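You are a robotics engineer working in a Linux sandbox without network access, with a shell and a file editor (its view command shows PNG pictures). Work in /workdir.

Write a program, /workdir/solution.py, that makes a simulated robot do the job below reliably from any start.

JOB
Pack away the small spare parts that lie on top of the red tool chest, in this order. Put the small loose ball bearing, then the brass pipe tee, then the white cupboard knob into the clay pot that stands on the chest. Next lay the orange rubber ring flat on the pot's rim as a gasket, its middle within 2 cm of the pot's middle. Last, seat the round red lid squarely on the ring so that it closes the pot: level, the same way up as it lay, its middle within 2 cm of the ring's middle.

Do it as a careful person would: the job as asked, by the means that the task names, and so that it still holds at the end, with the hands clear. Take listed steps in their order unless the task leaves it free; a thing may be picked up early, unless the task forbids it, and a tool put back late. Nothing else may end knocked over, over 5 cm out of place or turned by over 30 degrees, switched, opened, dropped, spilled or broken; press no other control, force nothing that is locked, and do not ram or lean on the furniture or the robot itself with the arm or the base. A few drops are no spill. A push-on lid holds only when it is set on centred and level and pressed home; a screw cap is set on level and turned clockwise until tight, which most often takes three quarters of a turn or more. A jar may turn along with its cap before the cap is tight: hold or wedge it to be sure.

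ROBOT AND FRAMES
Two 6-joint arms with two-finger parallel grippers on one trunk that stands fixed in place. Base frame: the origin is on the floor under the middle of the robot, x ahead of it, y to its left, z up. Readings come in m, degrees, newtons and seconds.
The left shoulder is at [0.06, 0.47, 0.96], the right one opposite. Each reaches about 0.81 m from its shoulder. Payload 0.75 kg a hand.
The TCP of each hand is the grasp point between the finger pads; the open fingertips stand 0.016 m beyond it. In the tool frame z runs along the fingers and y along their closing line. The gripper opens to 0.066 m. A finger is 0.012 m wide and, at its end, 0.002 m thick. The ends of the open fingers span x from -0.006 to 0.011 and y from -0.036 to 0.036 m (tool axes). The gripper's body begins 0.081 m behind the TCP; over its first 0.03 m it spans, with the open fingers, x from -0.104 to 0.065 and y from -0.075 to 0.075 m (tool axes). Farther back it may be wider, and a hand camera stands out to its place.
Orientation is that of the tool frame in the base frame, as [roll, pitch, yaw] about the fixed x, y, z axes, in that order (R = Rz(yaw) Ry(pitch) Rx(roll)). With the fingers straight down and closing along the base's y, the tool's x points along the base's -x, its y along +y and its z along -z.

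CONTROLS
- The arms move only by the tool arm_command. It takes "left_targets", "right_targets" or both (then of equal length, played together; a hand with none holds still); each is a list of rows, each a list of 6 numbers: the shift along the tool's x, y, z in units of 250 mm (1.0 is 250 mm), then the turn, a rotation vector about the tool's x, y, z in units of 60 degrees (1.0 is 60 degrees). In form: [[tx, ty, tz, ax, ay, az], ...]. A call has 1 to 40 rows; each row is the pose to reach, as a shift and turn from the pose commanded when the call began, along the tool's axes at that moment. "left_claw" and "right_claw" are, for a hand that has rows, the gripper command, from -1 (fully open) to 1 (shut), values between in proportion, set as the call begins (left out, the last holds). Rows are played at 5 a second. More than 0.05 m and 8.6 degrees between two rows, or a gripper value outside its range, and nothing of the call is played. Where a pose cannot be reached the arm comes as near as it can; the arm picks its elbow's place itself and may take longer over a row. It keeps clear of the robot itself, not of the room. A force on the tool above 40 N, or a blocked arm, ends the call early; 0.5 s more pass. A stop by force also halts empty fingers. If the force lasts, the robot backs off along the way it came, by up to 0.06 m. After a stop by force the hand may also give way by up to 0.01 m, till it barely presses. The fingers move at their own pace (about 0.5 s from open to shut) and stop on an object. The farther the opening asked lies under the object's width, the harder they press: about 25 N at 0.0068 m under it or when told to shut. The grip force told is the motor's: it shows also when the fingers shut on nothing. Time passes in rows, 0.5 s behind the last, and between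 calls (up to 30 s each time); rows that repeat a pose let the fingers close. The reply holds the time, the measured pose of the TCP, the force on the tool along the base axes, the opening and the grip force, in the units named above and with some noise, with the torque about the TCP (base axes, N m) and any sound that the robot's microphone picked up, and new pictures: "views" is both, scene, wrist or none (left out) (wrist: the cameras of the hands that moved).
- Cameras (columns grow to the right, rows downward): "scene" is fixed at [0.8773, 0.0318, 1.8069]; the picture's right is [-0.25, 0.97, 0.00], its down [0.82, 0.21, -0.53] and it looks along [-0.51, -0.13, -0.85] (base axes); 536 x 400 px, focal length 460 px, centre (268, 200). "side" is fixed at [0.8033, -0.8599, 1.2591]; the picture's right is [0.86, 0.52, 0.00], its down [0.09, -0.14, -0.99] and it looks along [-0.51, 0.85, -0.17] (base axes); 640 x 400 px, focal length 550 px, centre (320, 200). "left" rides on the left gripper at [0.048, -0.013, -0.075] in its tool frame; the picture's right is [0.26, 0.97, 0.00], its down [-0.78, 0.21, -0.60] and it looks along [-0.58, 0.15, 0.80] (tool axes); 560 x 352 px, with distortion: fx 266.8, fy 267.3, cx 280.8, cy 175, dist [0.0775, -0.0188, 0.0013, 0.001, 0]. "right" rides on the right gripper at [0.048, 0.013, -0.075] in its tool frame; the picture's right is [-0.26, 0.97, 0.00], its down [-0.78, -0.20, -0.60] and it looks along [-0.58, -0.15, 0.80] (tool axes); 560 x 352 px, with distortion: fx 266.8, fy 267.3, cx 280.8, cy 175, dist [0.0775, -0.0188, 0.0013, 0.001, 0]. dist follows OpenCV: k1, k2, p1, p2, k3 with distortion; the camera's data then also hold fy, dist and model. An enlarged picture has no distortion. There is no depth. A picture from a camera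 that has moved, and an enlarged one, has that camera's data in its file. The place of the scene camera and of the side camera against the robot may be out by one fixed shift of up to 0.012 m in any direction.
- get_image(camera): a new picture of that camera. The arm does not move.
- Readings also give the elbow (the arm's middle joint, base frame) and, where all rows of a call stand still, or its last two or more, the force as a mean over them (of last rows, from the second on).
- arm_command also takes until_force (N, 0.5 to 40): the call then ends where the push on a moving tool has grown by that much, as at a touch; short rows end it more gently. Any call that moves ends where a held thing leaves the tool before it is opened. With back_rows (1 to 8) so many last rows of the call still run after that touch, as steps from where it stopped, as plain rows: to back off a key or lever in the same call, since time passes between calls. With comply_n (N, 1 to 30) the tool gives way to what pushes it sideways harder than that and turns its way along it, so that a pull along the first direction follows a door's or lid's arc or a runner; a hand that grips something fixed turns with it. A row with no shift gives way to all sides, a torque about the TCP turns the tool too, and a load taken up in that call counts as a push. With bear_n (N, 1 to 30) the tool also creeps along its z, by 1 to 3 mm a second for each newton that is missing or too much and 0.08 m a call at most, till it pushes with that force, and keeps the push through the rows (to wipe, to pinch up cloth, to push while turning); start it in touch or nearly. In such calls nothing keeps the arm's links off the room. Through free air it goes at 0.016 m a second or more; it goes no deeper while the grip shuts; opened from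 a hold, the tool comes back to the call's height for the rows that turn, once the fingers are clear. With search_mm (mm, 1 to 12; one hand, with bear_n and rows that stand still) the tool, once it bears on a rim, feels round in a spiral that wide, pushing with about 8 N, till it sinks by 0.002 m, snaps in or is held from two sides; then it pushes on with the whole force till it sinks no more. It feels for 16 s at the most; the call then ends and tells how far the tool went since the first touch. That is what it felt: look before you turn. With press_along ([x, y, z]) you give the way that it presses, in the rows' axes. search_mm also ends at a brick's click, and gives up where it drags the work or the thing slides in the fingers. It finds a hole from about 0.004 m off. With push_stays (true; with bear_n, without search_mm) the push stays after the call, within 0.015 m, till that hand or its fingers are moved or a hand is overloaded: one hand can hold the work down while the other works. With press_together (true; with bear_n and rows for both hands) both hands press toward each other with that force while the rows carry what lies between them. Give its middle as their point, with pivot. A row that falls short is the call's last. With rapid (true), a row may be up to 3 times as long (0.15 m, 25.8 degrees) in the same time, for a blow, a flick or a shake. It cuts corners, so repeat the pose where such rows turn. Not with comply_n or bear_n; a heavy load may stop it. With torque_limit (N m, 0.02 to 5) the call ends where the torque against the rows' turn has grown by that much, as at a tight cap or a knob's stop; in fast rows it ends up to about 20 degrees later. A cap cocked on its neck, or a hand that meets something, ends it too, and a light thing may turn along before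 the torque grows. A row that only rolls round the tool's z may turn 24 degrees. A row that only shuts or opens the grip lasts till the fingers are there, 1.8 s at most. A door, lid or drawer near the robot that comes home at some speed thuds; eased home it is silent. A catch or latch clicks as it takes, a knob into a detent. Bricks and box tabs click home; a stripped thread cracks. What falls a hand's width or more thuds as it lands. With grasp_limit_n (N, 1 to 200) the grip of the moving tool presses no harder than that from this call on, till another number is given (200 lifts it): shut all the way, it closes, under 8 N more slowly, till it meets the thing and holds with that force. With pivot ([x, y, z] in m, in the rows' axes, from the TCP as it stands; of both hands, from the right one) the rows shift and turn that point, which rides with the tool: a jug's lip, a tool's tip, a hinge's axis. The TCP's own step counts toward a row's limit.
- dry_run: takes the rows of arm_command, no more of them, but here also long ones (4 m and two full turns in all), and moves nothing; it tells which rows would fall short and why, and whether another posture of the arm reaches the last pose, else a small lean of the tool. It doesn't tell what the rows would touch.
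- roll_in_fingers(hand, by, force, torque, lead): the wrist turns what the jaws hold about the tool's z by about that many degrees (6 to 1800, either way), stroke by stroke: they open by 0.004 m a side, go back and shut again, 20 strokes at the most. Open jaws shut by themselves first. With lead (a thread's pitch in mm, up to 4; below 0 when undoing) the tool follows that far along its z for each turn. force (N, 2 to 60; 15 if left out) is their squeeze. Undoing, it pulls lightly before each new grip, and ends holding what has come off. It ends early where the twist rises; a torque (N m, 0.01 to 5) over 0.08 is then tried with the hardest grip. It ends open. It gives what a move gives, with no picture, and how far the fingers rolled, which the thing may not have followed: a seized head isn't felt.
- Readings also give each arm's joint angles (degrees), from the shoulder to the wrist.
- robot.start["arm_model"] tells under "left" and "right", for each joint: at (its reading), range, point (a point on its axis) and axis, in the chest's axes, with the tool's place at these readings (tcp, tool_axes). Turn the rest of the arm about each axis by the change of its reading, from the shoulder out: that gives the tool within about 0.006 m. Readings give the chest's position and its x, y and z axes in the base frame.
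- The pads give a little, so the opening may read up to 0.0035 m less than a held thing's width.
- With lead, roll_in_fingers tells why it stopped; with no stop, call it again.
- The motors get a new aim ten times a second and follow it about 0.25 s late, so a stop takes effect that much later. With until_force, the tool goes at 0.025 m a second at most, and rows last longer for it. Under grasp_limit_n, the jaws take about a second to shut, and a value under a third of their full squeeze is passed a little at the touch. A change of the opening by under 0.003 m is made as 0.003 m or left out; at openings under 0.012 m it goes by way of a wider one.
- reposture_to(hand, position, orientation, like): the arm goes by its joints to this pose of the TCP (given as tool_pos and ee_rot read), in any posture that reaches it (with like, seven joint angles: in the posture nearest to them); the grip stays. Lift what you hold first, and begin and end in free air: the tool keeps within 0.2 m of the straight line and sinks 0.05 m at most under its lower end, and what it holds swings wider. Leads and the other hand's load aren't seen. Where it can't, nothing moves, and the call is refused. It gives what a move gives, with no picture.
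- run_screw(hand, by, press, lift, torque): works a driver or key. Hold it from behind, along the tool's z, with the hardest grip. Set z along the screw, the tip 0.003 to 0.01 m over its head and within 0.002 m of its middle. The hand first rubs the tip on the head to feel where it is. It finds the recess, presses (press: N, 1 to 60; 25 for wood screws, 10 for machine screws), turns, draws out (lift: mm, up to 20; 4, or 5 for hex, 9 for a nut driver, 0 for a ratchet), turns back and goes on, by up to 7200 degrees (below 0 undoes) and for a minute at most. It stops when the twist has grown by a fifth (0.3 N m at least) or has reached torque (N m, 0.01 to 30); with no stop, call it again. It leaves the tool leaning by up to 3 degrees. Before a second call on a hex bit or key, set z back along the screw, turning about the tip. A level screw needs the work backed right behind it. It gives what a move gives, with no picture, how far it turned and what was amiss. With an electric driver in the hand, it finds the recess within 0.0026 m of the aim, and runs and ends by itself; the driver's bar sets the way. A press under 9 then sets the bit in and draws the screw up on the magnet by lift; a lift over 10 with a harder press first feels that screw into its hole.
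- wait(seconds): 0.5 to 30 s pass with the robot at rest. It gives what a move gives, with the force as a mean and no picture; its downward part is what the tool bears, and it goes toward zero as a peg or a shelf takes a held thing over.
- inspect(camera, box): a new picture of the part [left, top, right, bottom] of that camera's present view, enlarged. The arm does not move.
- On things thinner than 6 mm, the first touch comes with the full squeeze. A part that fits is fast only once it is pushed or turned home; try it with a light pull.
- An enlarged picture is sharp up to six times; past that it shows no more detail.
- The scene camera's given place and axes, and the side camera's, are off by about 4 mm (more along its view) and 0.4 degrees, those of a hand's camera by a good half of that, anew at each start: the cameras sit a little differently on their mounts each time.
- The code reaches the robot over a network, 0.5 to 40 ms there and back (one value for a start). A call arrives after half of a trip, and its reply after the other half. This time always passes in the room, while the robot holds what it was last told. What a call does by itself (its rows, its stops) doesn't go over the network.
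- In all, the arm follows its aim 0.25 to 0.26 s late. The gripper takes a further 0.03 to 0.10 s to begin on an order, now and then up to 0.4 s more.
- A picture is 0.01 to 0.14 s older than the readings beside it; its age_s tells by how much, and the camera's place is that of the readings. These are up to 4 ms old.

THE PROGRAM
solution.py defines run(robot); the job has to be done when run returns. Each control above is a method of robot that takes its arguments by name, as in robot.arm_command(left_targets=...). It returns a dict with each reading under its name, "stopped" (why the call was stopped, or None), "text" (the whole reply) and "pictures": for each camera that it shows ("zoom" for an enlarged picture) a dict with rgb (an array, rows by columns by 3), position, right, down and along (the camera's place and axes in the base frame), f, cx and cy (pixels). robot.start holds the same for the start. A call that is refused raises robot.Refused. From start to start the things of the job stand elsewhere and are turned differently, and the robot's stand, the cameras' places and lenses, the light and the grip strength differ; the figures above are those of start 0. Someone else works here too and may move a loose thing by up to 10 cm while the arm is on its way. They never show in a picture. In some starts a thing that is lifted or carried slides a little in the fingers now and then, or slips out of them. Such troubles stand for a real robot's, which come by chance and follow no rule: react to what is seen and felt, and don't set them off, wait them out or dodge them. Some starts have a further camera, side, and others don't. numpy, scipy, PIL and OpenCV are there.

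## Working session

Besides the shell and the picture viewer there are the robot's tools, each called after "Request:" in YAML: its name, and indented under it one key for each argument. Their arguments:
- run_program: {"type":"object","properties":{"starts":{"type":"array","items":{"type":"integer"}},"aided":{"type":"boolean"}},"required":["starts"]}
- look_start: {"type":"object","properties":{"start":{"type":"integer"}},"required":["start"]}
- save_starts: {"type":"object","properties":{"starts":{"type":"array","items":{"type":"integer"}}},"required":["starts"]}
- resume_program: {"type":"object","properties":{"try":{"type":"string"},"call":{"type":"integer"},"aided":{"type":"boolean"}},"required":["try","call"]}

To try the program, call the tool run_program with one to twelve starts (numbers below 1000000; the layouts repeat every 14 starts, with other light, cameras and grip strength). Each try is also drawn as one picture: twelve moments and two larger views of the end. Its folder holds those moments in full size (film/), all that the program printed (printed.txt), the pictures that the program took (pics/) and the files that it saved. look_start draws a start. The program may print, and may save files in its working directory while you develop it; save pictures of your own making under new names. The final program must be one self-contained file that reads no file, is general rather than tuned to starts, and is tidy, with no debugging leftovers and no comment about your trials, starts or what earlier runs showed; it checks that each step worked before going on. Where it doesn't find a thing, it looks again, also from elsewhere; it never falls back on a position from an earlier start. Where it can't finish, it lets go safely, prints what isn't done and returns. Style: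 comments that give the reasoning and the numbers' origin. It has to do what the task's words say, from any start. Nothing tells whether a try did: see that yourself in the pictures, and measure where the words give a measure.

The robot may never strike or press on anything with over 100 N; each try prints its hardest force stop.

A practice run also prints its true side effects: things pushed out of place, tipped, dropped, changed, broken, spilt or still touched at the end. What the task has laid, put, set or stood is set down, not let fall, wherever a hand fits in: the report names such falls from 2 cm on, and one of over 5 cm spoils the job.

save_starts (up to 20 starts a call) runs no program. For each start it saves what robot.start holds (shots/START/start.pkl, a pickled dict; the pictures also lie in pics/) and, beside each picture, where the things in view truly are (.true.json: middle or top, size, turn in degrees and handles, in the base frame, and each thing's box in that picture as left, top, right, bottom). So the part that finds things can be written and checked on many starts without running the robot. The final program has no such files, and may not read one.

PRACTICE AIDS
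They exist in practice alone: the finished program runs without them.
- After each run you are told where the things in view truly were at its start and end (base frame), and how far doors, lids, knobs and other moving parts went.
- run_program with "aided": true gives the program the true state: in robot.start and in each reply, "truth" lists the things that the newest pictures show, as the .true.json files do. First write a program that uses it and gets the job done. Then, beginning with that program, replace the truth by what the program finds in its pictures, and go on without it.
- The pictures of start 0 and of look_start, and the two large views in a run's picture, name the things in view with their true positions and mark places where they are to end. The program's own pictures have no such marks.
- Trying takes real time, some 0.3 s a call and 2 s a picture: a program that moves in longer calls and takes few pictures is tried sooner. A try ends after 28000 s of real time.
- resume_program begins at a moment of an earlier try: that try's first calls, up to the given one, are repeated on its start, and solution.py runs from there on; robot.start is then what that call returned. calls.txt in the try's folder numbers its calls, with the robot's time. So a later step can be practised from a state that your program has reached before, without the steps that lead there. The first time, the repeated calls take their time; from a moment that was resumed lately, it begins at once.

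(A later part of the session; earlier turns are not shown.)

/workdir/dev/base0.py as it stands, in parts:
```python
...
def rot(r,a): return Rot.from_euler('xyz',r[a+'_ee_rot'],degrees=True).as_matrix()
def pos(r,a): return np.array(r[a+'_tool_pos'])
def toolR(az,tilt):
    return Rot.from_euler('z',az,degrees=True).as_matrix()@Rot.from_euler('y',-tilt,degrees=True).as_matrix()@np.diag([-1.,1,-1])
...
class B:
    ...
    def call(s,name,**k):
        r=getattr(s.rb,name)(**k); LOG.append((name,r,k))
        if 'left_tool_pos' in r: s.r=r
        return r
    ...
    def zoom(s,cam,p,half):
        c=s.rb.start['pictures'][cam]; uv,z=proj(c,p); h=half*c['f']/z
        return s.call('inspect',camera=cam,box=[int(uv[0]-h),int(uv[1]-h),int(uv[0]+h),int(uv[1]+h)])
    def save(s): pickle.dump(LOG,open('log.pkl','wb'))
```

Request:
run_program:
  starts: [0,3,10]
  aided: true

```text
start 0: the program crashed; ended at 18 s after 21 calls; force stops 0; side effects: clay pot was pushed out of place; picture: runs/003_start0/film.png
truly, at the start (base frame, m): ball bearing middle [0.389, -0.045, 0.903], turned 64.0 degrees; clay pot middle [0.487, 0.092, 0.934], turned -60.0 degrees; pipe tee middle [0.454, -0.007, 0.907], turned -172.0 degrees; cupboard knob middle [0.314, 0.015, 0.91], turned 145.0 degrees; rubber jar ring middle [0.588, 0.208, 0.899], turned 11.0 degrees; spare jar lid middle [0.331, 0.094, 0.903], turned 25.0 degrees; tool chest spanners drawer middle [0.453, 0.07, 0.817], slid to 0.0 (shut 0.0, open 0.304); bearing block middle [0.417, -0.17, 0.935], turned -98.0 degrees
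truly, at the end (base frame, m): ball bearing middle [0.389, -0.045, 0.903], turned 64.0 degrees; clay pot middle [0.469, 0.082, 0.934], turned -24.0 degrees; pipe tee middle [0.454, -0.007, 0.907], turned -172.0 degrees; cupboard knob middle [0.314, 0.015, 0.91], turned 145.0 degrees; rubber jar ring middle [0.588, 0.208, 0.899], turned 11.0 degrees; spare jar lid middle [0.331, 0.094, 0.903], turned 25.0 degrees; bearing block middle [0.417, -0.17, 0.935], turned -98.0 degrees
truly, parts that move: tool chest spanners drawer slides from 0 (shut) to 304 (open) mm: 0 at the start, 0 to 0 on the way, 0 at the end; tool chest sockets drawer slides from 0 (shut) to 304 (open) mm: 0 at the start, 0 to 0 on the way, 0 at the end; tool chest drivers drawer slides from 0 (shut) to 304 (open) mm: 0 at the start, 0 to 0 on the way, 0 at the end; tool chest pliers drawer slides from 0 (shut) to 304 (open) mm: 0 at the start, 0 to 0 on the way, 0 at the end
right err [ 0.6 -0.1 -1.9] [ 0.1  0.3 -0.2] F [-1.4, 1.6, -3.8] gap 0.0661 None t 0.9
left err [-4.   1.7  1.2] [-0.   0.6  0.3] F [-19.9, 16.6, -13.1] gap 0.0661 None t 2.9
left err [  4.4  -3.8 -18.2] [ 1.3  1.4 -0.3] F [21.3, -19.5, 7.0] gap 0.0661 None t 4.0
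left err [ 0.9 -0.2  1. ] [-0.1  0.1 -0.3] F [20.3, -18.8, 5.8] gap 0.0661 None t 4.7
left err [-1.1  1.4 -6.9] [-0.4  0.5  0.1] F [-0.1, -0.1, -8.8] gap 0.0661 None t 6.5
left err [ 0.3  2.8 25.7] [-1.2 -2.2  0.2] F [-23.8, 12.1, -8.0] gap 0.0661 None t 7.8
left err [ 1.1 -0.5  0.9] [-0.  -0.1  0.1] F [-25.5, 12.3, -6.3] gap 0.0661 None t 8.8
left err [  3.   -1.3 -20.1] [2.1 1.  0. ] F [-1.1, 0.1, -8.8] gap 0.0661 None t 11.3
left err [ 0.5 -3.2  6. ] [ 0.  -0.4 -0.1] F [14.2, -18.0, 3.0] gap 0.0661 None t 12.2
left err [ -5.2   5.3 -22.8] [-3.7 -2.3 -0. ] F [-16.5, 19.7, -16.8] gap 0.0661 None t 13.8
left err [-29.7 -18.3 -11.4] [ 1.5  1.6 -4.2] F [-14.6, 13.9, -13.0] gap 0.0661 None t 14.9
Traceback (most recent call last):
  File "solution.py", line 50, in run
    r=b.call('arm_command',left_targets=[list((rot(b.r,'left').T@(rng.normal(size=3)*s if i%2 else p-pos(b.r,'left'))).clip(-0.08,0.08)/0.25*k/3)+list(rng.normal(size=3)*0*k) for k in (1,2,3)])
  File "solution.py", line 14, in call
    r=getattr(s.rb,name)(**k); LOG.append((name,r,k))
Refused: row 3 steps farther than a row can; nothing moved

start 3: the program crashed; ended at 21 s after 21 calls; force stops 0; side effects: none; picture: runs/003_start3/film.png
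truly, at the start (base frame, m): ball bearing middle [0.358, -0.133, 0.903], turned 122.0 degrees; clay pot middle [0.495, 0.047, 0.934], turned 49.0 degrees; pipe tee middle [0.475, -0.044, 0.907], turned 140.0 degrees; cupboard knob middle [0.374, 0.018, 0.91], turned -157.0 degrees; rubber jar ring middle [0.534, 0.238, 0.899], turned 6.0 degrees; spare jar lid middle [0.328, 0.256, 0.903], turned 172.0 degrees; bearing block middle [0.463, -0.22, 0.935], turned -98.0 degrees; tool chest spanners drawer middle [0.453, 0.02, 0.817], slid to 0.0 (shut 0.0, open 0.304)
truly, at the end (base frame, m): ball bearing middle [0.358, -0.133, 0.903], turned 122.0 degrees; clay pot middle [0.495, 0.047, 0.934], turned 49.0 degrees; pipe tee middle [0.475, -0.044, 0.907], turned 140.0 degrees; cupboard knob middle [0.374, 0.018, 0.91], turned -157.0 degrees; rubber jar ring middle [0.534, 0.238, 0.899], turned 6.0 degrees; spare jar lid middle [0.328, 0.256, 0.903], turned 172.0 degrees; bearing block middle [0.463, -0.22, 0.935], turned -98.0 degrees; wash leather middle [0.512, 0.42, 0.723], its own corners [[0.631, 0.431, 0.642], [0.405, 0.435, 0.639], [0.398, 0.409, 0.636], [0.623, 0.408, 0.632]], 9% lying open
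truly, parts that move: tool chest spanners drawer slides from 0 (shut) to 304 (open) mm: 0 at the start, 0 to 0 on the way, 0 at the end; tool chest sockets drawer slides from 0 (shut) to 304 (open) mm: 0 at the start, 0 to 0 on the way, 0 at the end; tool chest drivers drawer slides from 0 (shut) to 304 (open) mm: 0 at the start, 0 to 0 on the way, 0 at the end; tool chest pliers drawer slides from 0 (shut) to 304 (open) mm: 0 at the start, 0 to 0 on the way, 0 at the end
right err [ 2.5 -1.5 -3.8] [ 0.9  0.8 -0. ] F [3.6, 0.7, -3.3] gap 0.0659 None t 3.4
left err [-28.7  16.9  11. ] [0.4 1.6 7.8] F [-10.4, 9.6, -5.9] gap 0.0659 None t 5.3
left err [  1.9  -1.7 -17.5] [ 1.6  1.5 -0.3] F [21.8, -23.5, 9.5] gap 0.0659 None t 6.6
left err [ 0.4  0.  -4.8] [0.2 0.4 0.1] F [23.0, -23.0, 6.6] gap 0.0659 None t 7.5
left err [-0.7  0.1  3. ] [-1.2 -0.1 -0.1] F [16.1, -9.2, 5.7] gap 0.0659 None t 9.4
left err [-2.8  4.7 14.2] [-0.8 -1.   0.2] F [-14.9, 7.3, -3.7] gap 0.0659 None t 10.6
left err [ 3.7 -1.6  0.8] [-0.2 -0.6  0.1] F [-17.0, 9.1, -4.2] gap 0.0659 None t 11.5
left err [ 4.7 -2.2 -7.9] [0.6 0.1 0. ] F [11.5, -9.1, 2.4] gap 0.0659 None t 13.6
left err [-3.6  1.5  9.2] [-0.3 -0.2 -0.1] F [6.0, -4.3, 4.9] gap 0.0659 None t 14.8
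left err [-2.5  2.1 -2.6] [-0.4 -0.3 -0.1] F [-12.6, 8.2, -11.9] gap 0.0659 None t 16.5
left err [-36.5  53.3  -2.1] [2.4 2.9 2.3] F [-17.6, 16.6, -17.2] gap 0.0659 None t 17.9
Traceback (most recent call last):
  File "solution.py", line 50, in run
    r=b.call('arm_command',left_targets=[list((rot(b.r,'left').T@(rng.normal(size=3)*s if i%2 else p-pos(b.r,'left'))).clip(-0.08,0.08)/0.25*k/3)+list(rng.normal(size=3)*0*k) for k in (1,2,3)])
  File "solution.py", line 14, in call
    r=getattr(s.rb,name)(**k); LOG.append((name,r,k))
Refused: row 3 steps farther than a row can; nothing moved

start 10: the program crashed; ended at 19 s after 21 calls; force stops 0; side effects: none; picture: runs/003_start10/film.png
truly, at the start (base frame, m): ball bearing middle [0.321, -0.086, 0.903], turned 103.0 degrees; clay pot middle [0.503, -0.008, 0.934], turned 4.0 degrees; pipe tee middle [0.485, -0.115, 0.907], turned 51.0 degrees; cupboard knob middle [0.372, -0.014, 0.91], turned 31.0 degrees; rubber jar ring middle [0.663, 0.222, 0.899], turned -147.0 degrees; spare jar lid middle [0.519, 0.258, 0.903], turned 44.0 degrees; bearing block middle [0.472, -0.22, 0.935], turned -98.0 degrees; tool chest spanners drawer middle [0.453, 0.02, 0.817], slid to 0.0 (shut 0.0, open 0.304)
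truly, at the end (base frame, m): ball bearing middle [0.321, -0.086, 0.903], turned 103.0 degrees; clay pot middle [0.503, -0.008, 0.934], turned 4.0 degrees; pipe tee middle [0.485, -0.115, 0.907], turned 51.0 degrees; cupboard knob middle [0.372, -0.014, 0.91], turned 31.0 degrees; rubber jar ring middle [0.663, 0.222, 0.899], turned -147.0 degrees; spare jar lid middle [0.519, 0.258, 0.903], turned 44.0 degrees; bearing block middle [0.472, -0.22, 0.935], turned -98.0 degrees; wash leather middle [0.512, 0.42, 0.723], its own corners [[0.631, 0.431, 0.642], [0.405, 0.435, 0.639], [0.398, 0.409, 0.636], [0.623, 0.408, 0.632]], 9% lying open
truly, parts that move: tool chest spanners drawer slides from 0 (shut) to 304 (open) mm: 0 at the start, 0 to 0 on the way, 0 at the end; tool chest sockets drawer slides from 0 (shut) to 304 (open) mm: 0 at the start, 0 to 0 on the way, 0 at the end; tool chest drivers drawer slides from 0 (shut) to 304 (open) mm: 0 at the start, 0 to 0 on the way, 0 at the end; tool chest pliers drawer slides from 0 (shut) to 304 (open) mm: 0 at the start, 0 to 0 on the way, 0 at the end
right err [ 2.4  0.4 -4.6] [0.9 0.5 0.2] F [12.0, -0.2, 7.9] gap 0.066 None t 3.2
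left err [-119.7   47.2   36. ] [ 2.5  5.8 27.5] F [-3.9, 5.0, -1.0] gap 0.066 None t 4.5
left err [-125.4   63.4   75.3] [ 7.5 13.  24.3] F [-4.1, 4.3, 1.5] gap 0.066 None t 5.2
left err [-75.4  41.1  67.6] [ 3.8  6.9 13.8] F [-1.4, -0.3, 4.2] gap 0.066 None t 6.7
left err [ 1.  -1.3 -5.3] [-0.2  0.5 -0.1] F [-26.8, 10.7, -9.7] gap 0.066 None t 9.2
left err [-18.7   8.1  42.4] [-1.4 -2.9 -0.1] F [-5.9, 2.5, 1.2] gap 0.066 None t 10.1
left err [-17.9   7.7  63.1] [-3.  -6.8 -0. ] F [-13.7, 6.2, -3.2] gap 0.066 None t 10.8
left err [  5.7   0.7 -17.9] [0.6 1.  0.2] F [28.5, -12.0, 7.0] gap 0.066 None t 12.3
left err [-2.5  1.2 -0.4] [ 0.6  1.  -0.1] F [25.2, -11.4, 4.2] gap 0.066 None t 13.4
left err [ -7.9   2.4 -62.6] [-2.8 -5.9 -0.2] F [-11.1, 6.1, -3.5] gap 0.066 None t 14.8
left err [ 72.  186.7 -60.6] [ 1.9  2.7 21.2] F [-1.7, 1.4, 1.9] gap 0.066 None t 15.5
Traceback (most recent call last):
  File "solution.py", line 50, in run
    r=b.call('arm_command',left_targets=[list((rot(b.r,'left').T@(rng.normal(size=3)*s if i%2 else p-pos(b.r,'left'))).clip(-0.08,0.08)/0.25*k/3)+list(rng.normal(size=3)*0*k) for k in (1,2,3)])
  File "solution.py", line 14, in call
    r=getattr(s.rb,name)(**k); LOG.append((name,r,k))
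Refused: row 3 steps farther than a row can; nothing moved
```

```bash
cd /workdir; cat > dev/mont.py <<'E'
import sys,glob,cv2,numpy as np
def mont(ims,cols,out,scale=1.0,labels=None):
    h=max(i.shape[0] for i in ims);w=max(i.shape[1] for i in ims)
    g=[]
    for k,i in enumerate(ims):
        c=np.zeros((h,w,3),np.uint8);c[:i.shape[0],:i.shape[1]]=i
        if scale!=1: c=cv2.resize(c,None,fx=scale,fy=scale,interpolation=cv2.INTER_AREA)
        if labels: cv2.putText(c,str(labels[k]),(3,14),0,0.5,(0,255,255),1)
        g.append(c)
    while len(g)%cols: g.append(g[0]*0)
    cv2.imwrite(out,np.vstack([np.hstack(g[k:k+cols]) for k in range(0,len(g),cols)]))
if __name__=='__main__':
    fs=sys.argv[4:]
    mont([cv2.imread(f) for f in fs],int(sys.argv[2]),sys.argv[1],float(sys.argv[3]),[f.split('/')[-1][:-4] for f in fs])
E
python3 dev/mont.py /tmp/a.png 3 0.9 $(ls runs/003_start3/pics/*left.png | tail -10) runs/003_start0/pics/010_left.png runs/003_start0/pics/013_left.png; python3 -c "
import pickle
L=pickle.load(open('runs/003_start10/log.pkl','rb'))
for e in L[8:10]: print(e[1]['text']); print([k for k in e[1]])
"
```

```text
time_s: 4.5
left_tool_pos: [0.3493, 0.0759, 1.136]
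left_ee_rot: [-178.9, 3.9, 160.5]
left_wrist_force: [-3.9, 5.0, -1.0]
left_moment: [-0.36, -0.19, 0.0]
left_finger_gap: 0.066
left_gripper_force: 0.0
left_joint angles: [54.3, 39.7, 0.0, 12.9, -1.5, 123.6, 33.8]
left_elbow: [0.199, 0.277, 1.153]
left hand out of reach, approached as far as the arm can: row 4 (row 4: joint 5 at its end (1 is at the shoulder); short by 0.018 m and 4.0 degrees)
right_tool_pos: [0.3019, -0.471, 1.1552]
right_ee_rot: [179.1, -0.6, 180.0]
right_wrist_force: [11.1, 0.3, 6.7]
right_moment: [-0.08, -0.29, -0.07]
right_finger_gap: 0.066
right_gripper_force: 0.0
right_joint angles: [-1.0, -19.0, 0.0, 91.2, 1.0, 108.5, -0.8]
right_elbow: [0.0188, -0.469, 1.263]
left joints allow a turn about the tool's z of: [200.0, -140.0]
chest position: [-0.0001, 0.0001, 0.9601]
chest axes: [[1.0, 0.0, 0.0], [0.0, 1.0, 0.0], [0.0, 0.0, 1.0]]
['stopped', 'text', 'time_s', 'left_tool_pos', 'left_ee_rot', 'left_wrist_force', 'left_moment', 'left_finger_gap', 'left_gripper_force', 'left_joint angles', 'left_elbow', 'left hand out of reach, approached as far as the arm can', 'right_tool_pos', 'right_ee_rot', 'right_wrist_force', 'right_moment', 'right_finger_gap', 'right_gripper_force', 'right_joint angles', 'right_elbow', "left joints allow a turn about the tool's z of", 'chest position', 'chest axes', 'truth', 'pictures']
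time_s: 5.2
left_tool_pos: [0.364, 0.0701, 1.1253]
left_ee_rot: [-178.7, 5.2, 157.5]
left_wrist_force: [-4.1, 4.3, 1.5]
left_moment: [0.28, 0.28, 0.0]
left_finger_gap: 0.066
left_gripper_force: 0.1
left_joint angles: [53.4, 41.2, 0.0, 12.5, -1.8, 121.2, 29.7]
left_elbow: [0.2049, 0.2749, 1.1471]
left hand out of reach, approached as far as the arm can: row 1 (row 1: the arm is stretched; short by 0.011 m and 2.0 degrees)
right_tool_pos: [0.3018, -0.471, 1.1552]
right_ee_rot: [179.1, -0.6, 180.0]
right_wrist_force: [7.1, 0.8, 2.0]
right_moment: [-0.09, -0.37, -0.05]
right_finger_gap: 0.066
right_gripper_force: 0.0
right_joint angles: [-1.0, -19.0, 0.0, 91.2, 1.0, 108.5, -0.8]
right_elbow: [0.0181, -0.469, 1.2629]
left joints allow a turn about the tool's z of: [200.0, -140.0]
chest position: [-0.0001, 0.0001, 0.9601]
chest axes: [[1.0, 0.0, 0.0], [0.0, 1.0, 0.0], [0.0, 0.0, 1.0]]
['stopped', 'text', 'time_s', 'left_tool_pos', 'left_ee_rot', 'left_wrist_force', 'left_moment', 'left_finger_gap', 'left_gripper_force', 'left_joint angles', 'left_elbow', 'left hand out of reach, approached as far as the arm can', 'right_tool_pos', 'right_ee_rot', 'right_wrist_force', 'right_moment', 'right_finger_gap', 'right_gripper_force', 'right_joint angles', 'right_elbow', "left joints allow a turn about the tool's z of", 'chest position', 'chest axes', 'truth', 'pictures']
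```

View /tmp/a.png

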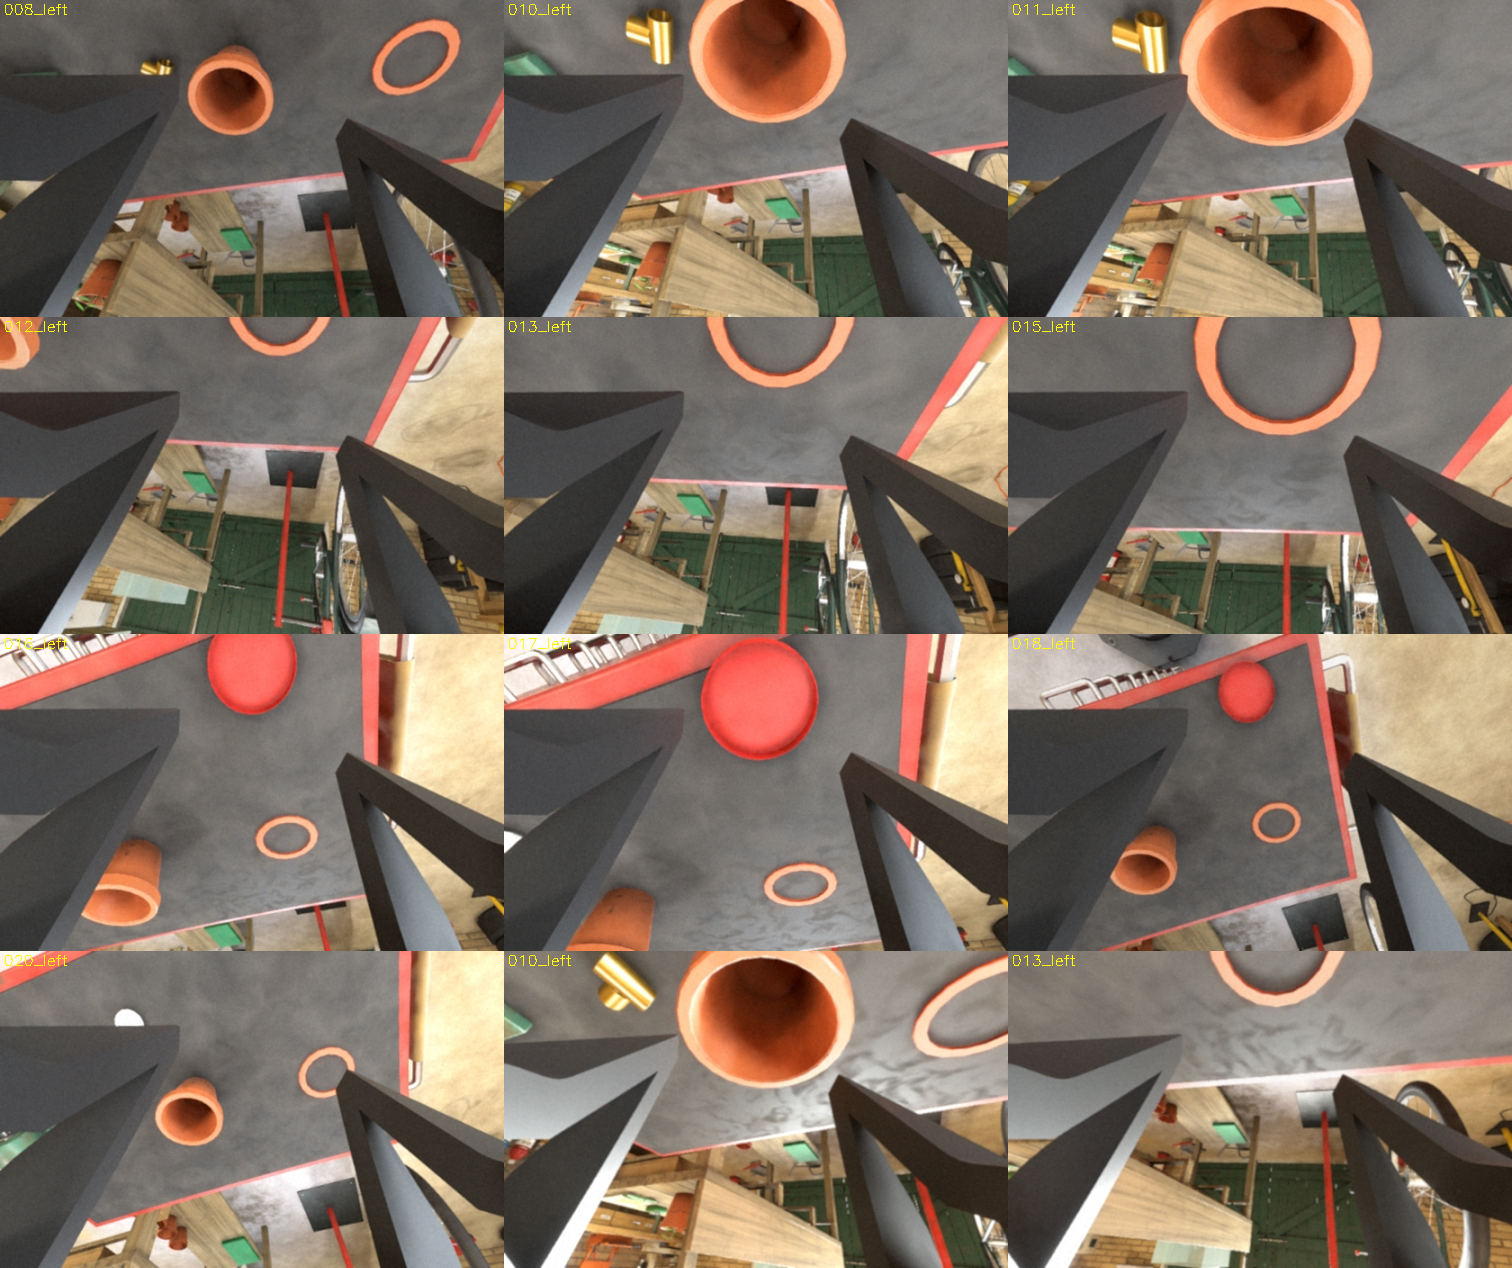

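```bash
cd /workdir; cat > dev/geo.py <<'E'
import numpy as np, cv2, pickle, json, glob
from scipy.spatial.transform import Rotation as Rot
def circle(r,z,n=48):
    a=np.arange(n)*2*np.pi/n
    return np.c_[r*np.cos(a),r*np.sin(a),np.full(n,z)]/1000
def project(c,P,dR=None,dt=None):
    R=np.array([c['right'],c['down'],c['along']]);p=np.array(c['position'])
    if dR is not None: R=R@Rot.from_rotvec(dR).as_matrix().T; p=p+dt
    q=(P-p)@R.T; x=q[:,0]/q[:,2]; y=q[:,1]/q[:,2]
    if 'dist' in c:
        k1,k2,p1,p2,k3=c['dist']; r2=np.minimum(x*x+y*y,2.5); f=1+k1*r2+k2*r2*r2+k3*r2**3
        x,y=x*f+2*p1*x*y+p2*(r2+2*x*x),y*f+p1*(r2+2*y*y)+2*p2*x*y
    return np.c_[c['cx']+c['f']*x,c['cy']+c.get('fy',c['f'])*y]
def draw(im,uv,col,s=1,closed=True):
    cv2.polylines(im,[np.int32(((uv+0.5)*s-0.5)*16)],closed,col,1,cv2.LINE_AA,4)
E
cat > /tmp/m.py <<'E'
import sys; sys.path.insert(0,'dev')
from geo import *; from mont import mont
L=pickle.load(open('runs/002_start0/log.pkl','rb'))
T={t['name']:t for t in L[0][1]['truth']}
Z=[e[1]['pictures']['zoom'] for e in L if e[0]=='inspect']
names=['ball bearing','pipe tee','cupboard knob','clay pot','rubber jar ring','spare jar lid','bearing block']
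out=[]
for k in (0,2,4,6,8,10,5,7):
    c=Z[k]; n=names[k//2]; t=T[n]; p=np.array(t['centre']); 
    # metric grid image facing the camera through the thing's centre
    d=p-c['position']; dist=np.linalg.norm(d); a=d/dist; r=np.cross(a,[0,0,1]); r/=np.linalg.norm(r); dn=np.cross(a,r)
    h=0.025 if k<6 else 0.055
    g=np.linspace(-h,h,500); P=p+g[None,:,None]*r+g[:,None,None]*dn
    uv=project(c,P.reshape(-1,3)).reshape(500,500,2).astype(np.float32)
    im=cv2.remap(c['rgb'][...,::-1].copy(),uv[...,0],uv[...,1],cv2.INTER_CUBIC)
    print(n,'elev',np.degrees(np.arcsin(-a[2])),'px/mm',0.25/h,dist)
    out.append(im)
mont(out,3,'/tmp/a.png')
E
python3 /tmp/m.py
```

```text
ball bearing elev 61.32771434949824 px/mm 10.0 1.0302282950880353
pipe tee elev 64.7159412709189 px/mm 10.0 0.9952428547847002
cupboard knob elev 57.85756209638348 px/mm 10.0 1.0592538600354495
clay pot elev 65.65716582845421 px/mm 4.545454545454546 0.9580775229593896
rubber jar ring elev 69.53963137595052 px/mm 4.545454545454546 0.969032166648765
spare jar lid elev 58.688444056501694 px/mm 4.545454545454546 1.057992315662075
cupboard knob elev 19.200875977724866 px/mm 10.0 1.061477889548341
clay pot elev 17.957686067865467 px/mm 4.545454545454546 1.054442653727551
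```

View /tmp/a.png

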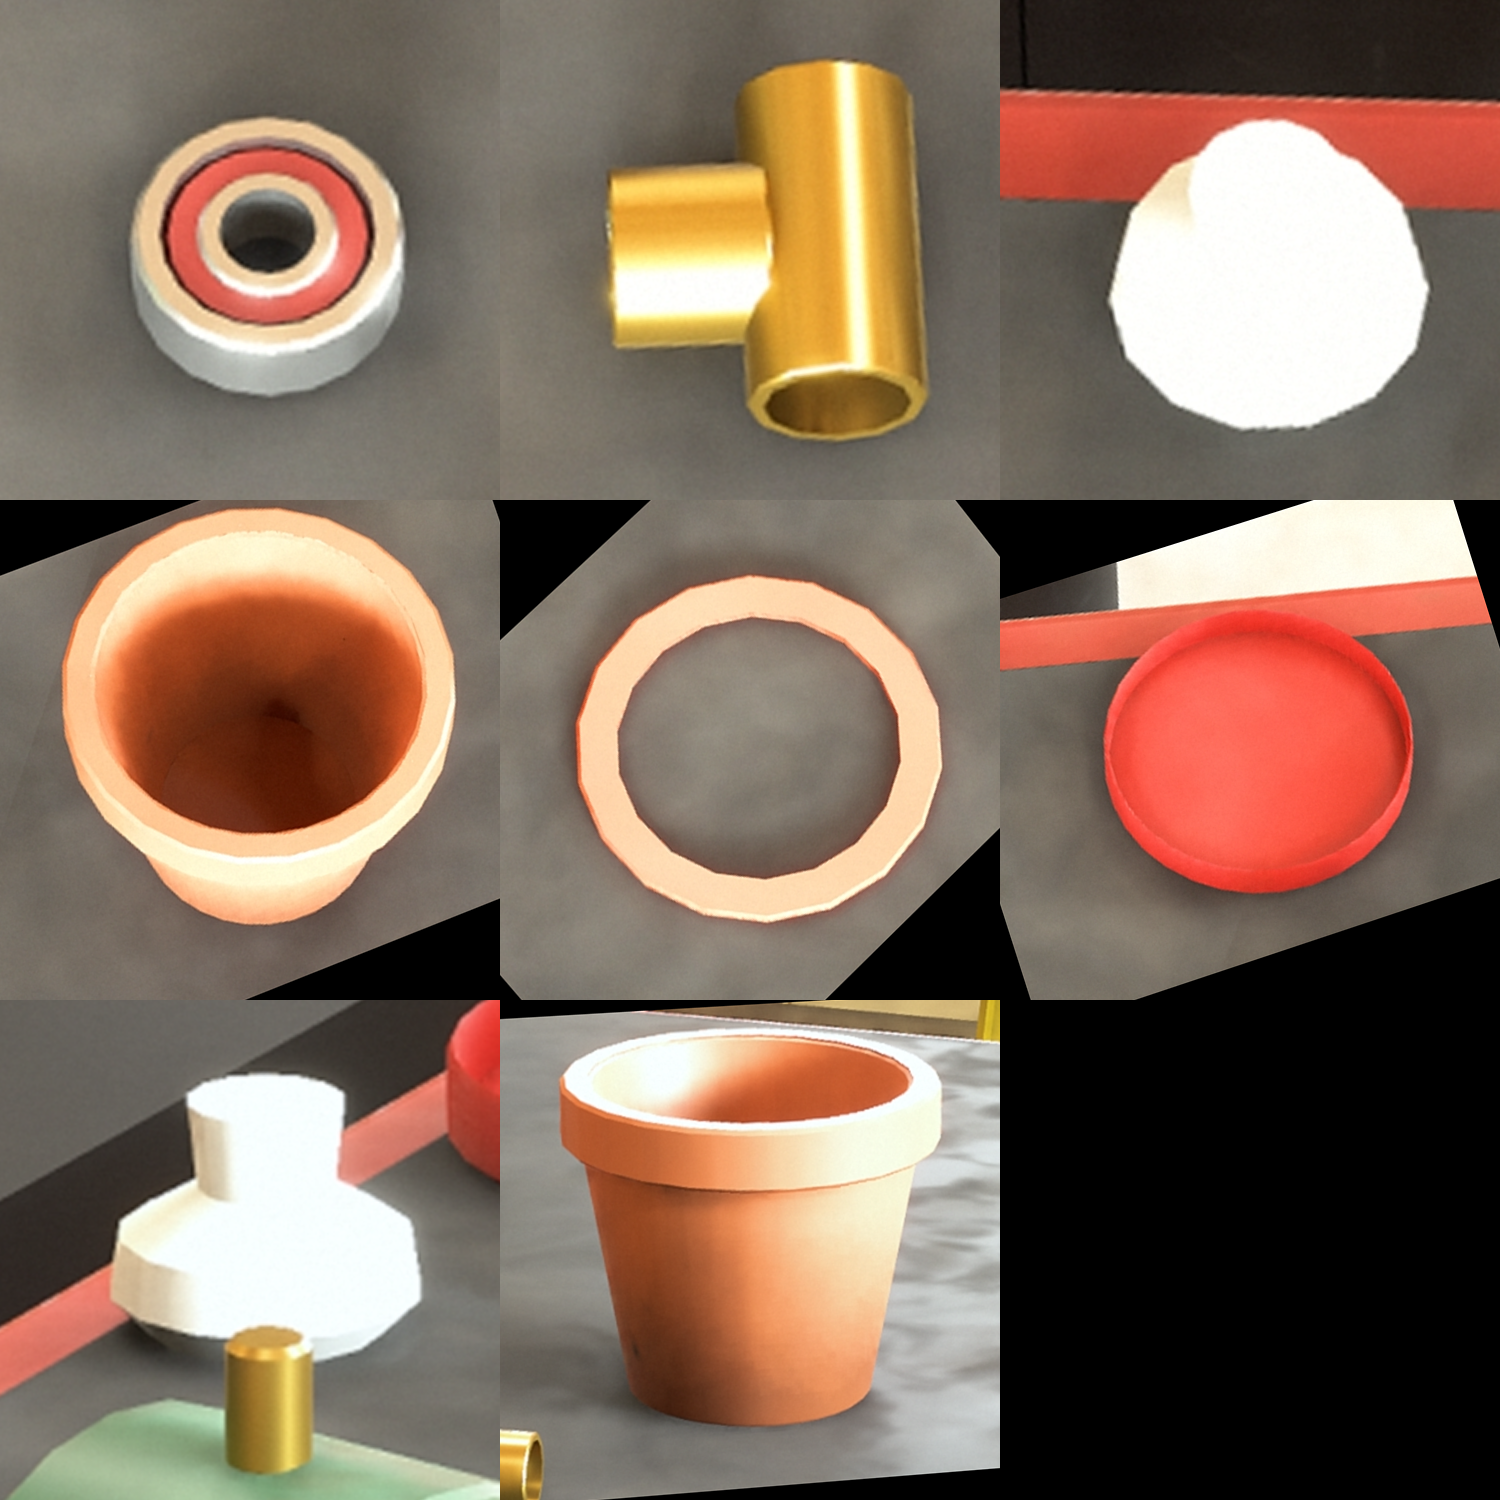

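```bash
cd /workdir; cat > dev/kin.py <<'E'
import numpy as np
from scipy.spatial.transform import Rotation as Rot
SH={'left':np.array([0.06,0.47,0.96]),'right':np.array([0.06,-0.47,0.96])}
L1,L2,L3=0.3059,0.300,0.1998
def Rz(a): c,s=np.cos(a),np.sin(a); return np.array([[c,-s,0],[s,c,0],[0,0,1.]])
def Ry(a): c,s=np.cos(a),np.sin(a); return np.array([[c,0,s],[0,1.,0],[-s,0,c]])
def Rx(a): c,s=np.cos(a),np.sin(a); return np.array([[1.,0,0],[0,c,-s],[0,s,c]])
TOOL=np.array([[0,0,1.],[0,1,0],[-1,0,0]])   # tool axes in the last link's frame (x along the fingers)
def fk(a,q,full=False):
    # q: azimuth, upper arm pitch (down +), elbow bend, forearm roll, wrist bend, roll
    R1=Rz(q[0]); R2=R1@Ry(q[1]); e=SH[a]+R2[:,0]*L1; R3=R2@Ry(q[2]); w=e+R3[:,0]*L2
    R4=R3@Rx(q[3]); R5=R4@Ry(q[4]); R6=R5@Rx(q[5]); p=w+R6[:,0]*L3
    if full: return p,R6@TOOL,np.array([R1[:,2],R2[:,1],R3[:,1],R4[:,0],R5[:,1],R6[:,0]]),np.array([SH[a],SH[a],e,w,w,w])
    return p,R6@TOOL
def ik(a,p,R):
    w=p-R[:,2]*L3-SH[a]; d=np.linalg.norm(w)
    q0=np.arctan2(w[1],w[0]); c=np.clip((d*d-L1*L1-L2*L2)/(2*L1*L2),-1,1); q2=np.arccos(c)
    q1=-np.arctan2(w[2],np.hypot(w[0],w[1]))-np.arctan2(L2*np.sin(q2),L1+L2*c)
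    M=(Rz(q0)@Ry(q1+q2)).T@R@TOOL.T
    q4=np.arccos(np.clip(M[0,0],-1,1)); q3=np.arctan2(M[1,0],-M[2,0]); q5=np.arctan2(M[0,1],M[0,2])
    return np.array([q0,q1,q2,q3,q4,q5]),d
def jac(a,q):
    p,R,ax,pt=fk(a,q,True)
    return np.vstack([np.cross(ax,p-pt).T,ax.T])
E
cat dev/base0.py dev/kin.py > solution.py; cat >> solution.py <<'E'
def run(robot):
    b=B(robot); rng=np.random.default_rng(1)
    T={t['name']:t for t in robot.start['truth']}
    cmd={a:(pos(b.r,a),rot(b.r,a)) for a in SH}
    def goq(a,q1,views=None,rate=0.02,hold=0,**k):
        p0,R0=cmd[a]; q0=ik(a,p0,R0)[0]; p1,R1=fk(a,q1)
        n=int(max(1,np.ceil(np.linalg.norm(p1-p0)/rate),np.ceil(np.abs(q1-q0).max()/np.radians(5))))
        n=min(n,38)
        rows=[]
        for i in list(range(1,n+1))+[n]*hold:
            p,R=fk(a,q0+(q1-q0)*i/n)
            rows.append(list(R0.T@(p-p0)/0.25)+list(Rot.from_matrix(R0.T@R).as_rotvec(degrees=True)/60))
        k[a+'_targets']=rows
        if views: k['views']=views
        r=b.call('arm_command',**k); cmd[a]=(p1,R1); r['qcmd']=(a,q1,n)
        if r['stopped'] or 'reach' in r['text']: print(r['text'])
    def look(a,n,back,h,tilt,yaw=0,**k):
        c=np.array(T[n]['centre']); d=c[:2]-SH[a][:2]; az=np.degrees(np.arctan2(d[1],d[0])); u=d/np.linalg.norm(d)
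        p=np.r_[c[:2]+u*back,h]
        while ik(a,p,toolR(az+yaw,tilt))[1]>0.585 and tilt<45: tilt+=1
        while ik(a,p,toolR(az+yaw,tilt))[1]>0.585: p[:2]-=u*0.01
        goq(a,ik(a,p,toolR(az+yaw,tilt))[0],**k)
    try:
        for n in ['ball bearing','pipe tee','cupboard knob','clay pot','rubber jar ring','spare jar lid']:
            b.zoom('scene',T[n]['centre'],max(0.04,max(T[n]['size'])*0.7))
        for a in ('left','right'):
            o='left' if a=='right' else 'right'
            goq(o,ik(o,SH[o]+[0.25,0,0.2],toolR(0,0))[0])
            if a=='left':
                S=[('clay pot',-0.15,1.12,5,0),('clay pot',-0.08,1.06,10,0),('clay pot',-0.12,1.08,25,0),('clay pot',-0.15,1.08,10,30),('clay pot',-0.15,1.08,10,-30),('rubber jar ring',-0.1,1.08,10,0),('rubber jar ring',-0.06,1.03,20,0),('rubber jar ring',-0.12,1.08,0,0),
                   ('spare jar lid',-0.03,1.08,0,0),('spare jar lid',-0.03,1.03,0,0),('spare jar lid',-0.03,1.12,-15,0),('clay pot',-0.15,1.12,5,0)]
            else:
                S=[('clay pot',-0.2,1.12,10,0),('clay pot',-0.1,1.06,20,0),('ball bearing',-0.05,1.08,0,0),('ball bearing',-0.03,1.04,0,30),('ball bearing',-0.03,1.04,0,-30),('pipe tee',-0.06,1.04,10,0),('cupboard knob',-0.05,1.04,10,0),('clay pot',-0.2,1.12,10,0)]
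            for n,back,h,tilt,yaw in S: look(a,n,back,h,tilt,yaw,views='wrist')
            qc=ik(a,*cmd[a])[0]+np.radians([0,-8,8,0,-10,0]); goq(a,qc); q=qc.copy()
            for i in range(70 if a=='left' else 30):
                s=np.radians([0.15,0.3,0.6,2.0][(i//5)%4])
                q=qc+np.clip(q-qc+rng.normal(size=6)*s,-0.07,0.07)
                goq(a,q,hold=2 if i%7==0 else 0)
                if i%10==7: b.call('wait',seconds=1.0)
    finally: b.save()
E
python3 - <<'E'
import sys; sys.path.insert(0,'dev')
from kin import *; from base0 import *
L=pickle.load(open('runs/003_start3/log.pkl','rb'))
for e in L:
    r=e[1]
    if e[0] in('arm_command','start'):
        for a in ('left','right')[:2 if e[0]=='start' else 1]:
            q,d=ik(a,pos(r,a),rot(r,a)); p,R=fk(a,q); print(np.round(np.degrees(q),1),r[a+'_joint angles'],round(d,3),np.abs(p-pos(r,a)).max()<1e-6,np.abs(R-rot(r,a)).max()<1e-6)
E
```

```text
[-4.980e+01 -7.040e+01  4.910e+01  1.000e-01  1.118e+02 -4.970e+01] [49.7, 8.4, 0.0, 60.4, 0.0, 111.8, 49.7] 0.551 True True
[ 60.1 -58.6  31.8   0.  117.4  60.1] [60.1, 20.2, 0.0, 42.9, 0.0, 117.4, 60.1] 0.583 True True
[-49.8 -70.3  49.1   0.3 111.9 -49.7] [49.8, 8.4, 0.0, 60.4, -0.2, 111.8, 49.7] 0.551 True True
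[-45.3 -37.6   4.9   0.7 114.2  -8.6] [45.3, 41.2, 0.0, 16.1, -0.7, 114.2, 8.6] 0.605 True True
[-44.2 -39.5  26.3   0.   85.4   0.3] [44.2, 39.3, 0.0, 37.6, -0.1, 85.3, -0.3] 0.59 True True
[-44.1 -40.7  34.2  -0.1  76.9  -0. ] [44.2, 38.2, 0.0, 45.2, 0.0, 77.1, 0.0] 0.579 True True
[-25.7 -68.7  71.   -1.3  62.1   0.6] [25.7, 10.1, 0.0, 82.2, 1.2, 62.2, -0.7] 0.493 True True
[-25.6 -59.7  68.1  -0.4  60.4   0.4] [25.6, 19.1, 0.0, 79.3, 0.5, 60.5, -0.5] 0.502 True True
[-26.1 -53.   64.7   0.1  62.7  -0.2] [26.2, 25.8, 0.0, 75.9, -0.2, 62.7, 0.2] 0.512 True True
[-38.6 -80.5  84.3   0.4  86.7  -0.1] [38.6, -1.7, 0.0, 95.5, -0.4, 86.7, 0.0] 0.449 True True
[-38.7 -80.6  96.7  -0.1  73.7  -0. ] [38.7, -1.8, 0.0, 107.9, 0.1, 73.7, 0.0] 0.403 True True
[-3.850e+01 -7.350e+01  5.580e+01 -1.000e-01  1.172e+02  1.000e-01] [38.6, 5.4, 0.0, 66.9, 0.1, 117.3, -0.1] 0.535 True True
[-42.4 -48.9  17.4  -0.3 125.3  -0.7] [42.5, 29.9, 0.0, 28.5, 0.3, 125.4, 0.7] 0.599 True True
[-3.86e+01 -5.79e+01  4.86e+01 -1.00e-01  1.05e+02  3.10e+00] [38.6, 20.9, 0.0, 59.7, 0.1, 105.0, -3.2] 0.552 True True
[-3.830e+01 -5.870e+01  4.940e+01 -1.000e-01  1.047e+02  3.600e+00] [38.3, 20.1, 0.0, 60.6, 0.1, 104.8, -3.6] 0.55 True True
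[-36.6 -58.5  44.2   0.  108.1   5.3] [36.5, 20.3, 0.0, 55.3, 0.0, 108.2, -5.4] 0.561 True True
```

Request:
run_program:
  starts: [1,4,7]
  aided: true

```text
start 1: the program ran to its end; ended at 149 s after 140 calls; force stops 0; side effects: none; picture: runs/004_start1/film.png
truly, at the start (base frame, m): ball bearing middle [0.365, -0.046, 0.903], turned 14.0 degrees; clay pot middle [0.535, 0.045, 0.934], turned -26.0 degrees; pipe tee middle [0.541, -0.047, 0.907], turned -142.0 degrees; cupboard knob middle [0.369, 0.006, 0.91], turned -5.0 degrees; rubber jar ring middle [0.628, 0.202, 0.899], turned -37.0 degrees; spare jar lid middle [0.383, 0.162, 0.903], turned -146.0 degrees; bearing block middle [0.538, -0.22, 0.935], turned -98.0 degrees; tool chest spanners drawer middle [0.503, 0.02, 0.817], slid to 0.0 (shut 0.0, open 0.304)
truly, at the end (base frame, m): ball bearing middle [0.365, -0.046, 0.903], turned 14.0 degrees; clay pot middle [0.535, 0.045, 0.934], turned -26.0 degrees; pipe tee middle [0.541, -0.047, 0.907], turned -142.0 degrees; cupboard knob middle [0.369, 0.006, 0.91], turned -5.0 degrees; rubber jar ring middle [0.628, 0.202, 0.899], turned -37.0 degrees; spare jar lid middle [0.383, 0.162, 0.903], turned -146.0 degrees; bearing block middle [0.538, -0.22, 0.935], turned -98.0 degrees; tool chest spanners drawer middle [0.503, 0.02, 0.817], slid to 0.0 (shut 0.0, open 0.304)
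truly, parts that move: tool chest spanners drawer slides from 0 (shut) to 304 (open) mm: 0 at the start, 0 to 0 on the way, 0 at the end; tool chest sockets drawer slides from 0 (shut) to 304 (open) mm: 0 at the start, 0 to 0 on the way, 0 at the end; tool chest drivers drawer slides from 0 (shut) to 304 (open) mm: 0 at the start, 0 to 0 on the way, 0 at the end

start 4: the program ran to its end; ended at 147 s after 140 calls; force stops 0; side effects: none; picture: runs/004_start4/film.png
truly, at the start (base frame, m): ball bearing middle [0.319, -0.038, 0.903], turned 69.0 degrees; clay pot middle [0.504, 0.082, 0.934], turned 92.0 degrees; pipe tee middle [0.472, -0.01, 0.907], turned 96.0 degrees; cupboard knob middle [0.383, -0.033, 0.91], turned 54.0 degrees; rubber jar ring middle [0.639, 0.214, 0.899], turned 55.0 degrees; spare jar lid middle [0.464, 0.366, 0.903], turned 167.0 degrees; tool chest spanners drawer middle [0.453, 0.12, 0.817], slid to 0.0 (shut 0.0, open 0.304); bearing block middle [0.484, -0.12, 0.935], turned -98.0 degrees; tool chest sockets drawer middle [0.45, 0.12, 0.747], slid to 0.0 (shut 0.0, open 0.304)
truly, at the end (base frame, m): ball bearing middle [0.319, -0.038, 0.903], turned 69.0 degrees; clay pot middle [0.504, 0.082, 0.934], turned 92.0 degrees; pipe tee middle [0.472, -0.01, 0.907], turned 96.0 degrees; cupboard knob middle [0.383, -0.033, 0.91], turned 54.0 degrees; rubber jar ring middle [0.639, 0.214, 0.899], turned 55.0 degrees; spare jar lid middle [0.464, 0.366, 0.903], turned 167.0 degrees; bearing block middle [0.484, -0.12, 0.935], turned -98.0 degrees
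truly, parts that move: tool chest spanners drawer slides from 0 (shut) to 304 (open) mm: 0 at the start, 0 to 0 on the way, 0 at the end; tool chest sockets drawer slides from 0 (shut) to 304 (open) mm: 0 at the start, 0 to 0 on the way, 0 at the end; tool chest drivers drawer slides from 0 (shut) to 304 (open) mm: 0 at the start, 0 to 0 on the way, 0 at the end

start 7: the program ran to its end; ended at 147 s after 140 calls; force stops 0; side effects: none; picture: runs/004_start7/film.png
truly, at the start (base frame, m): ball bearing middle [0.474, -0.167, 0.903], turned -81.0 degrees; clay pot middle [0.521, -0.052, 0.934], turned -122.0 degrees; pipe tee middle [0.551, -0.169, 0.907], turned 6.0 degrees; cupboard knob middle [0.436, -0.07, 0.91], turned -106.0 degrees; rubber jar ring middle [0.664, 0.21, 0.899], turned -131.0 degrees; spare jar lid middle [0.415, 0.169, 0.903], turned 97.0 degrees; bearing block middle [0.54, -0.27, 0.935], turned -98.0 degrees; tool chest spanners drawer middle [0.503, -0.03, 0.817], slid to 0.0 (shut 0.0, open 0.304)
truly, at the end (base frame, m): ball bearing middle [0.474, -0.167, 0.903], turned -81.0 degrees; clay pot middle [0.521, -0.052, 0.934], turned -122.0 degrees; pipe tee middle [0.551, -0.169, 0.907], turned 6.0 degrees; cupboard knob middle [0.436, -0.07, 0.91], turned -106.0 degrees; rubber jar ring middle [0.664, 0.21, 0.899], turned -131.0 degrees; spare jar lid middle [0.415, 0.169, 0.903], turned 97.0 degrees; bearing block middle [0.54, -0.27, 0.935], turned -98.0 degrees; tool chest spanners drawer middle [0.503, -0.03, 0.817], slid to 0.0 (shut 0.0, open 0.304)
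truly, parts that move: tool chest spanners drawer slides from 0 (shut) to 304 (open) mm: 0 at the start, 0 to 0 on the way, 0 at the end; tool chest sockets drawer slides from 0 (shut) to 304 (open) mm: 0 at the start, 0 to 0 on the way, 0 at the end; tool chest drivers drawer slides from 0 (shut) to 304 (open) mm: 0 at the start, 0 to 0 on the way, 0 at the end; tool chest pliers drawer slides from 0 (shut) to 304 (open) mm: 0 at the start, 0 to 0 on the way, 0 at the end
```

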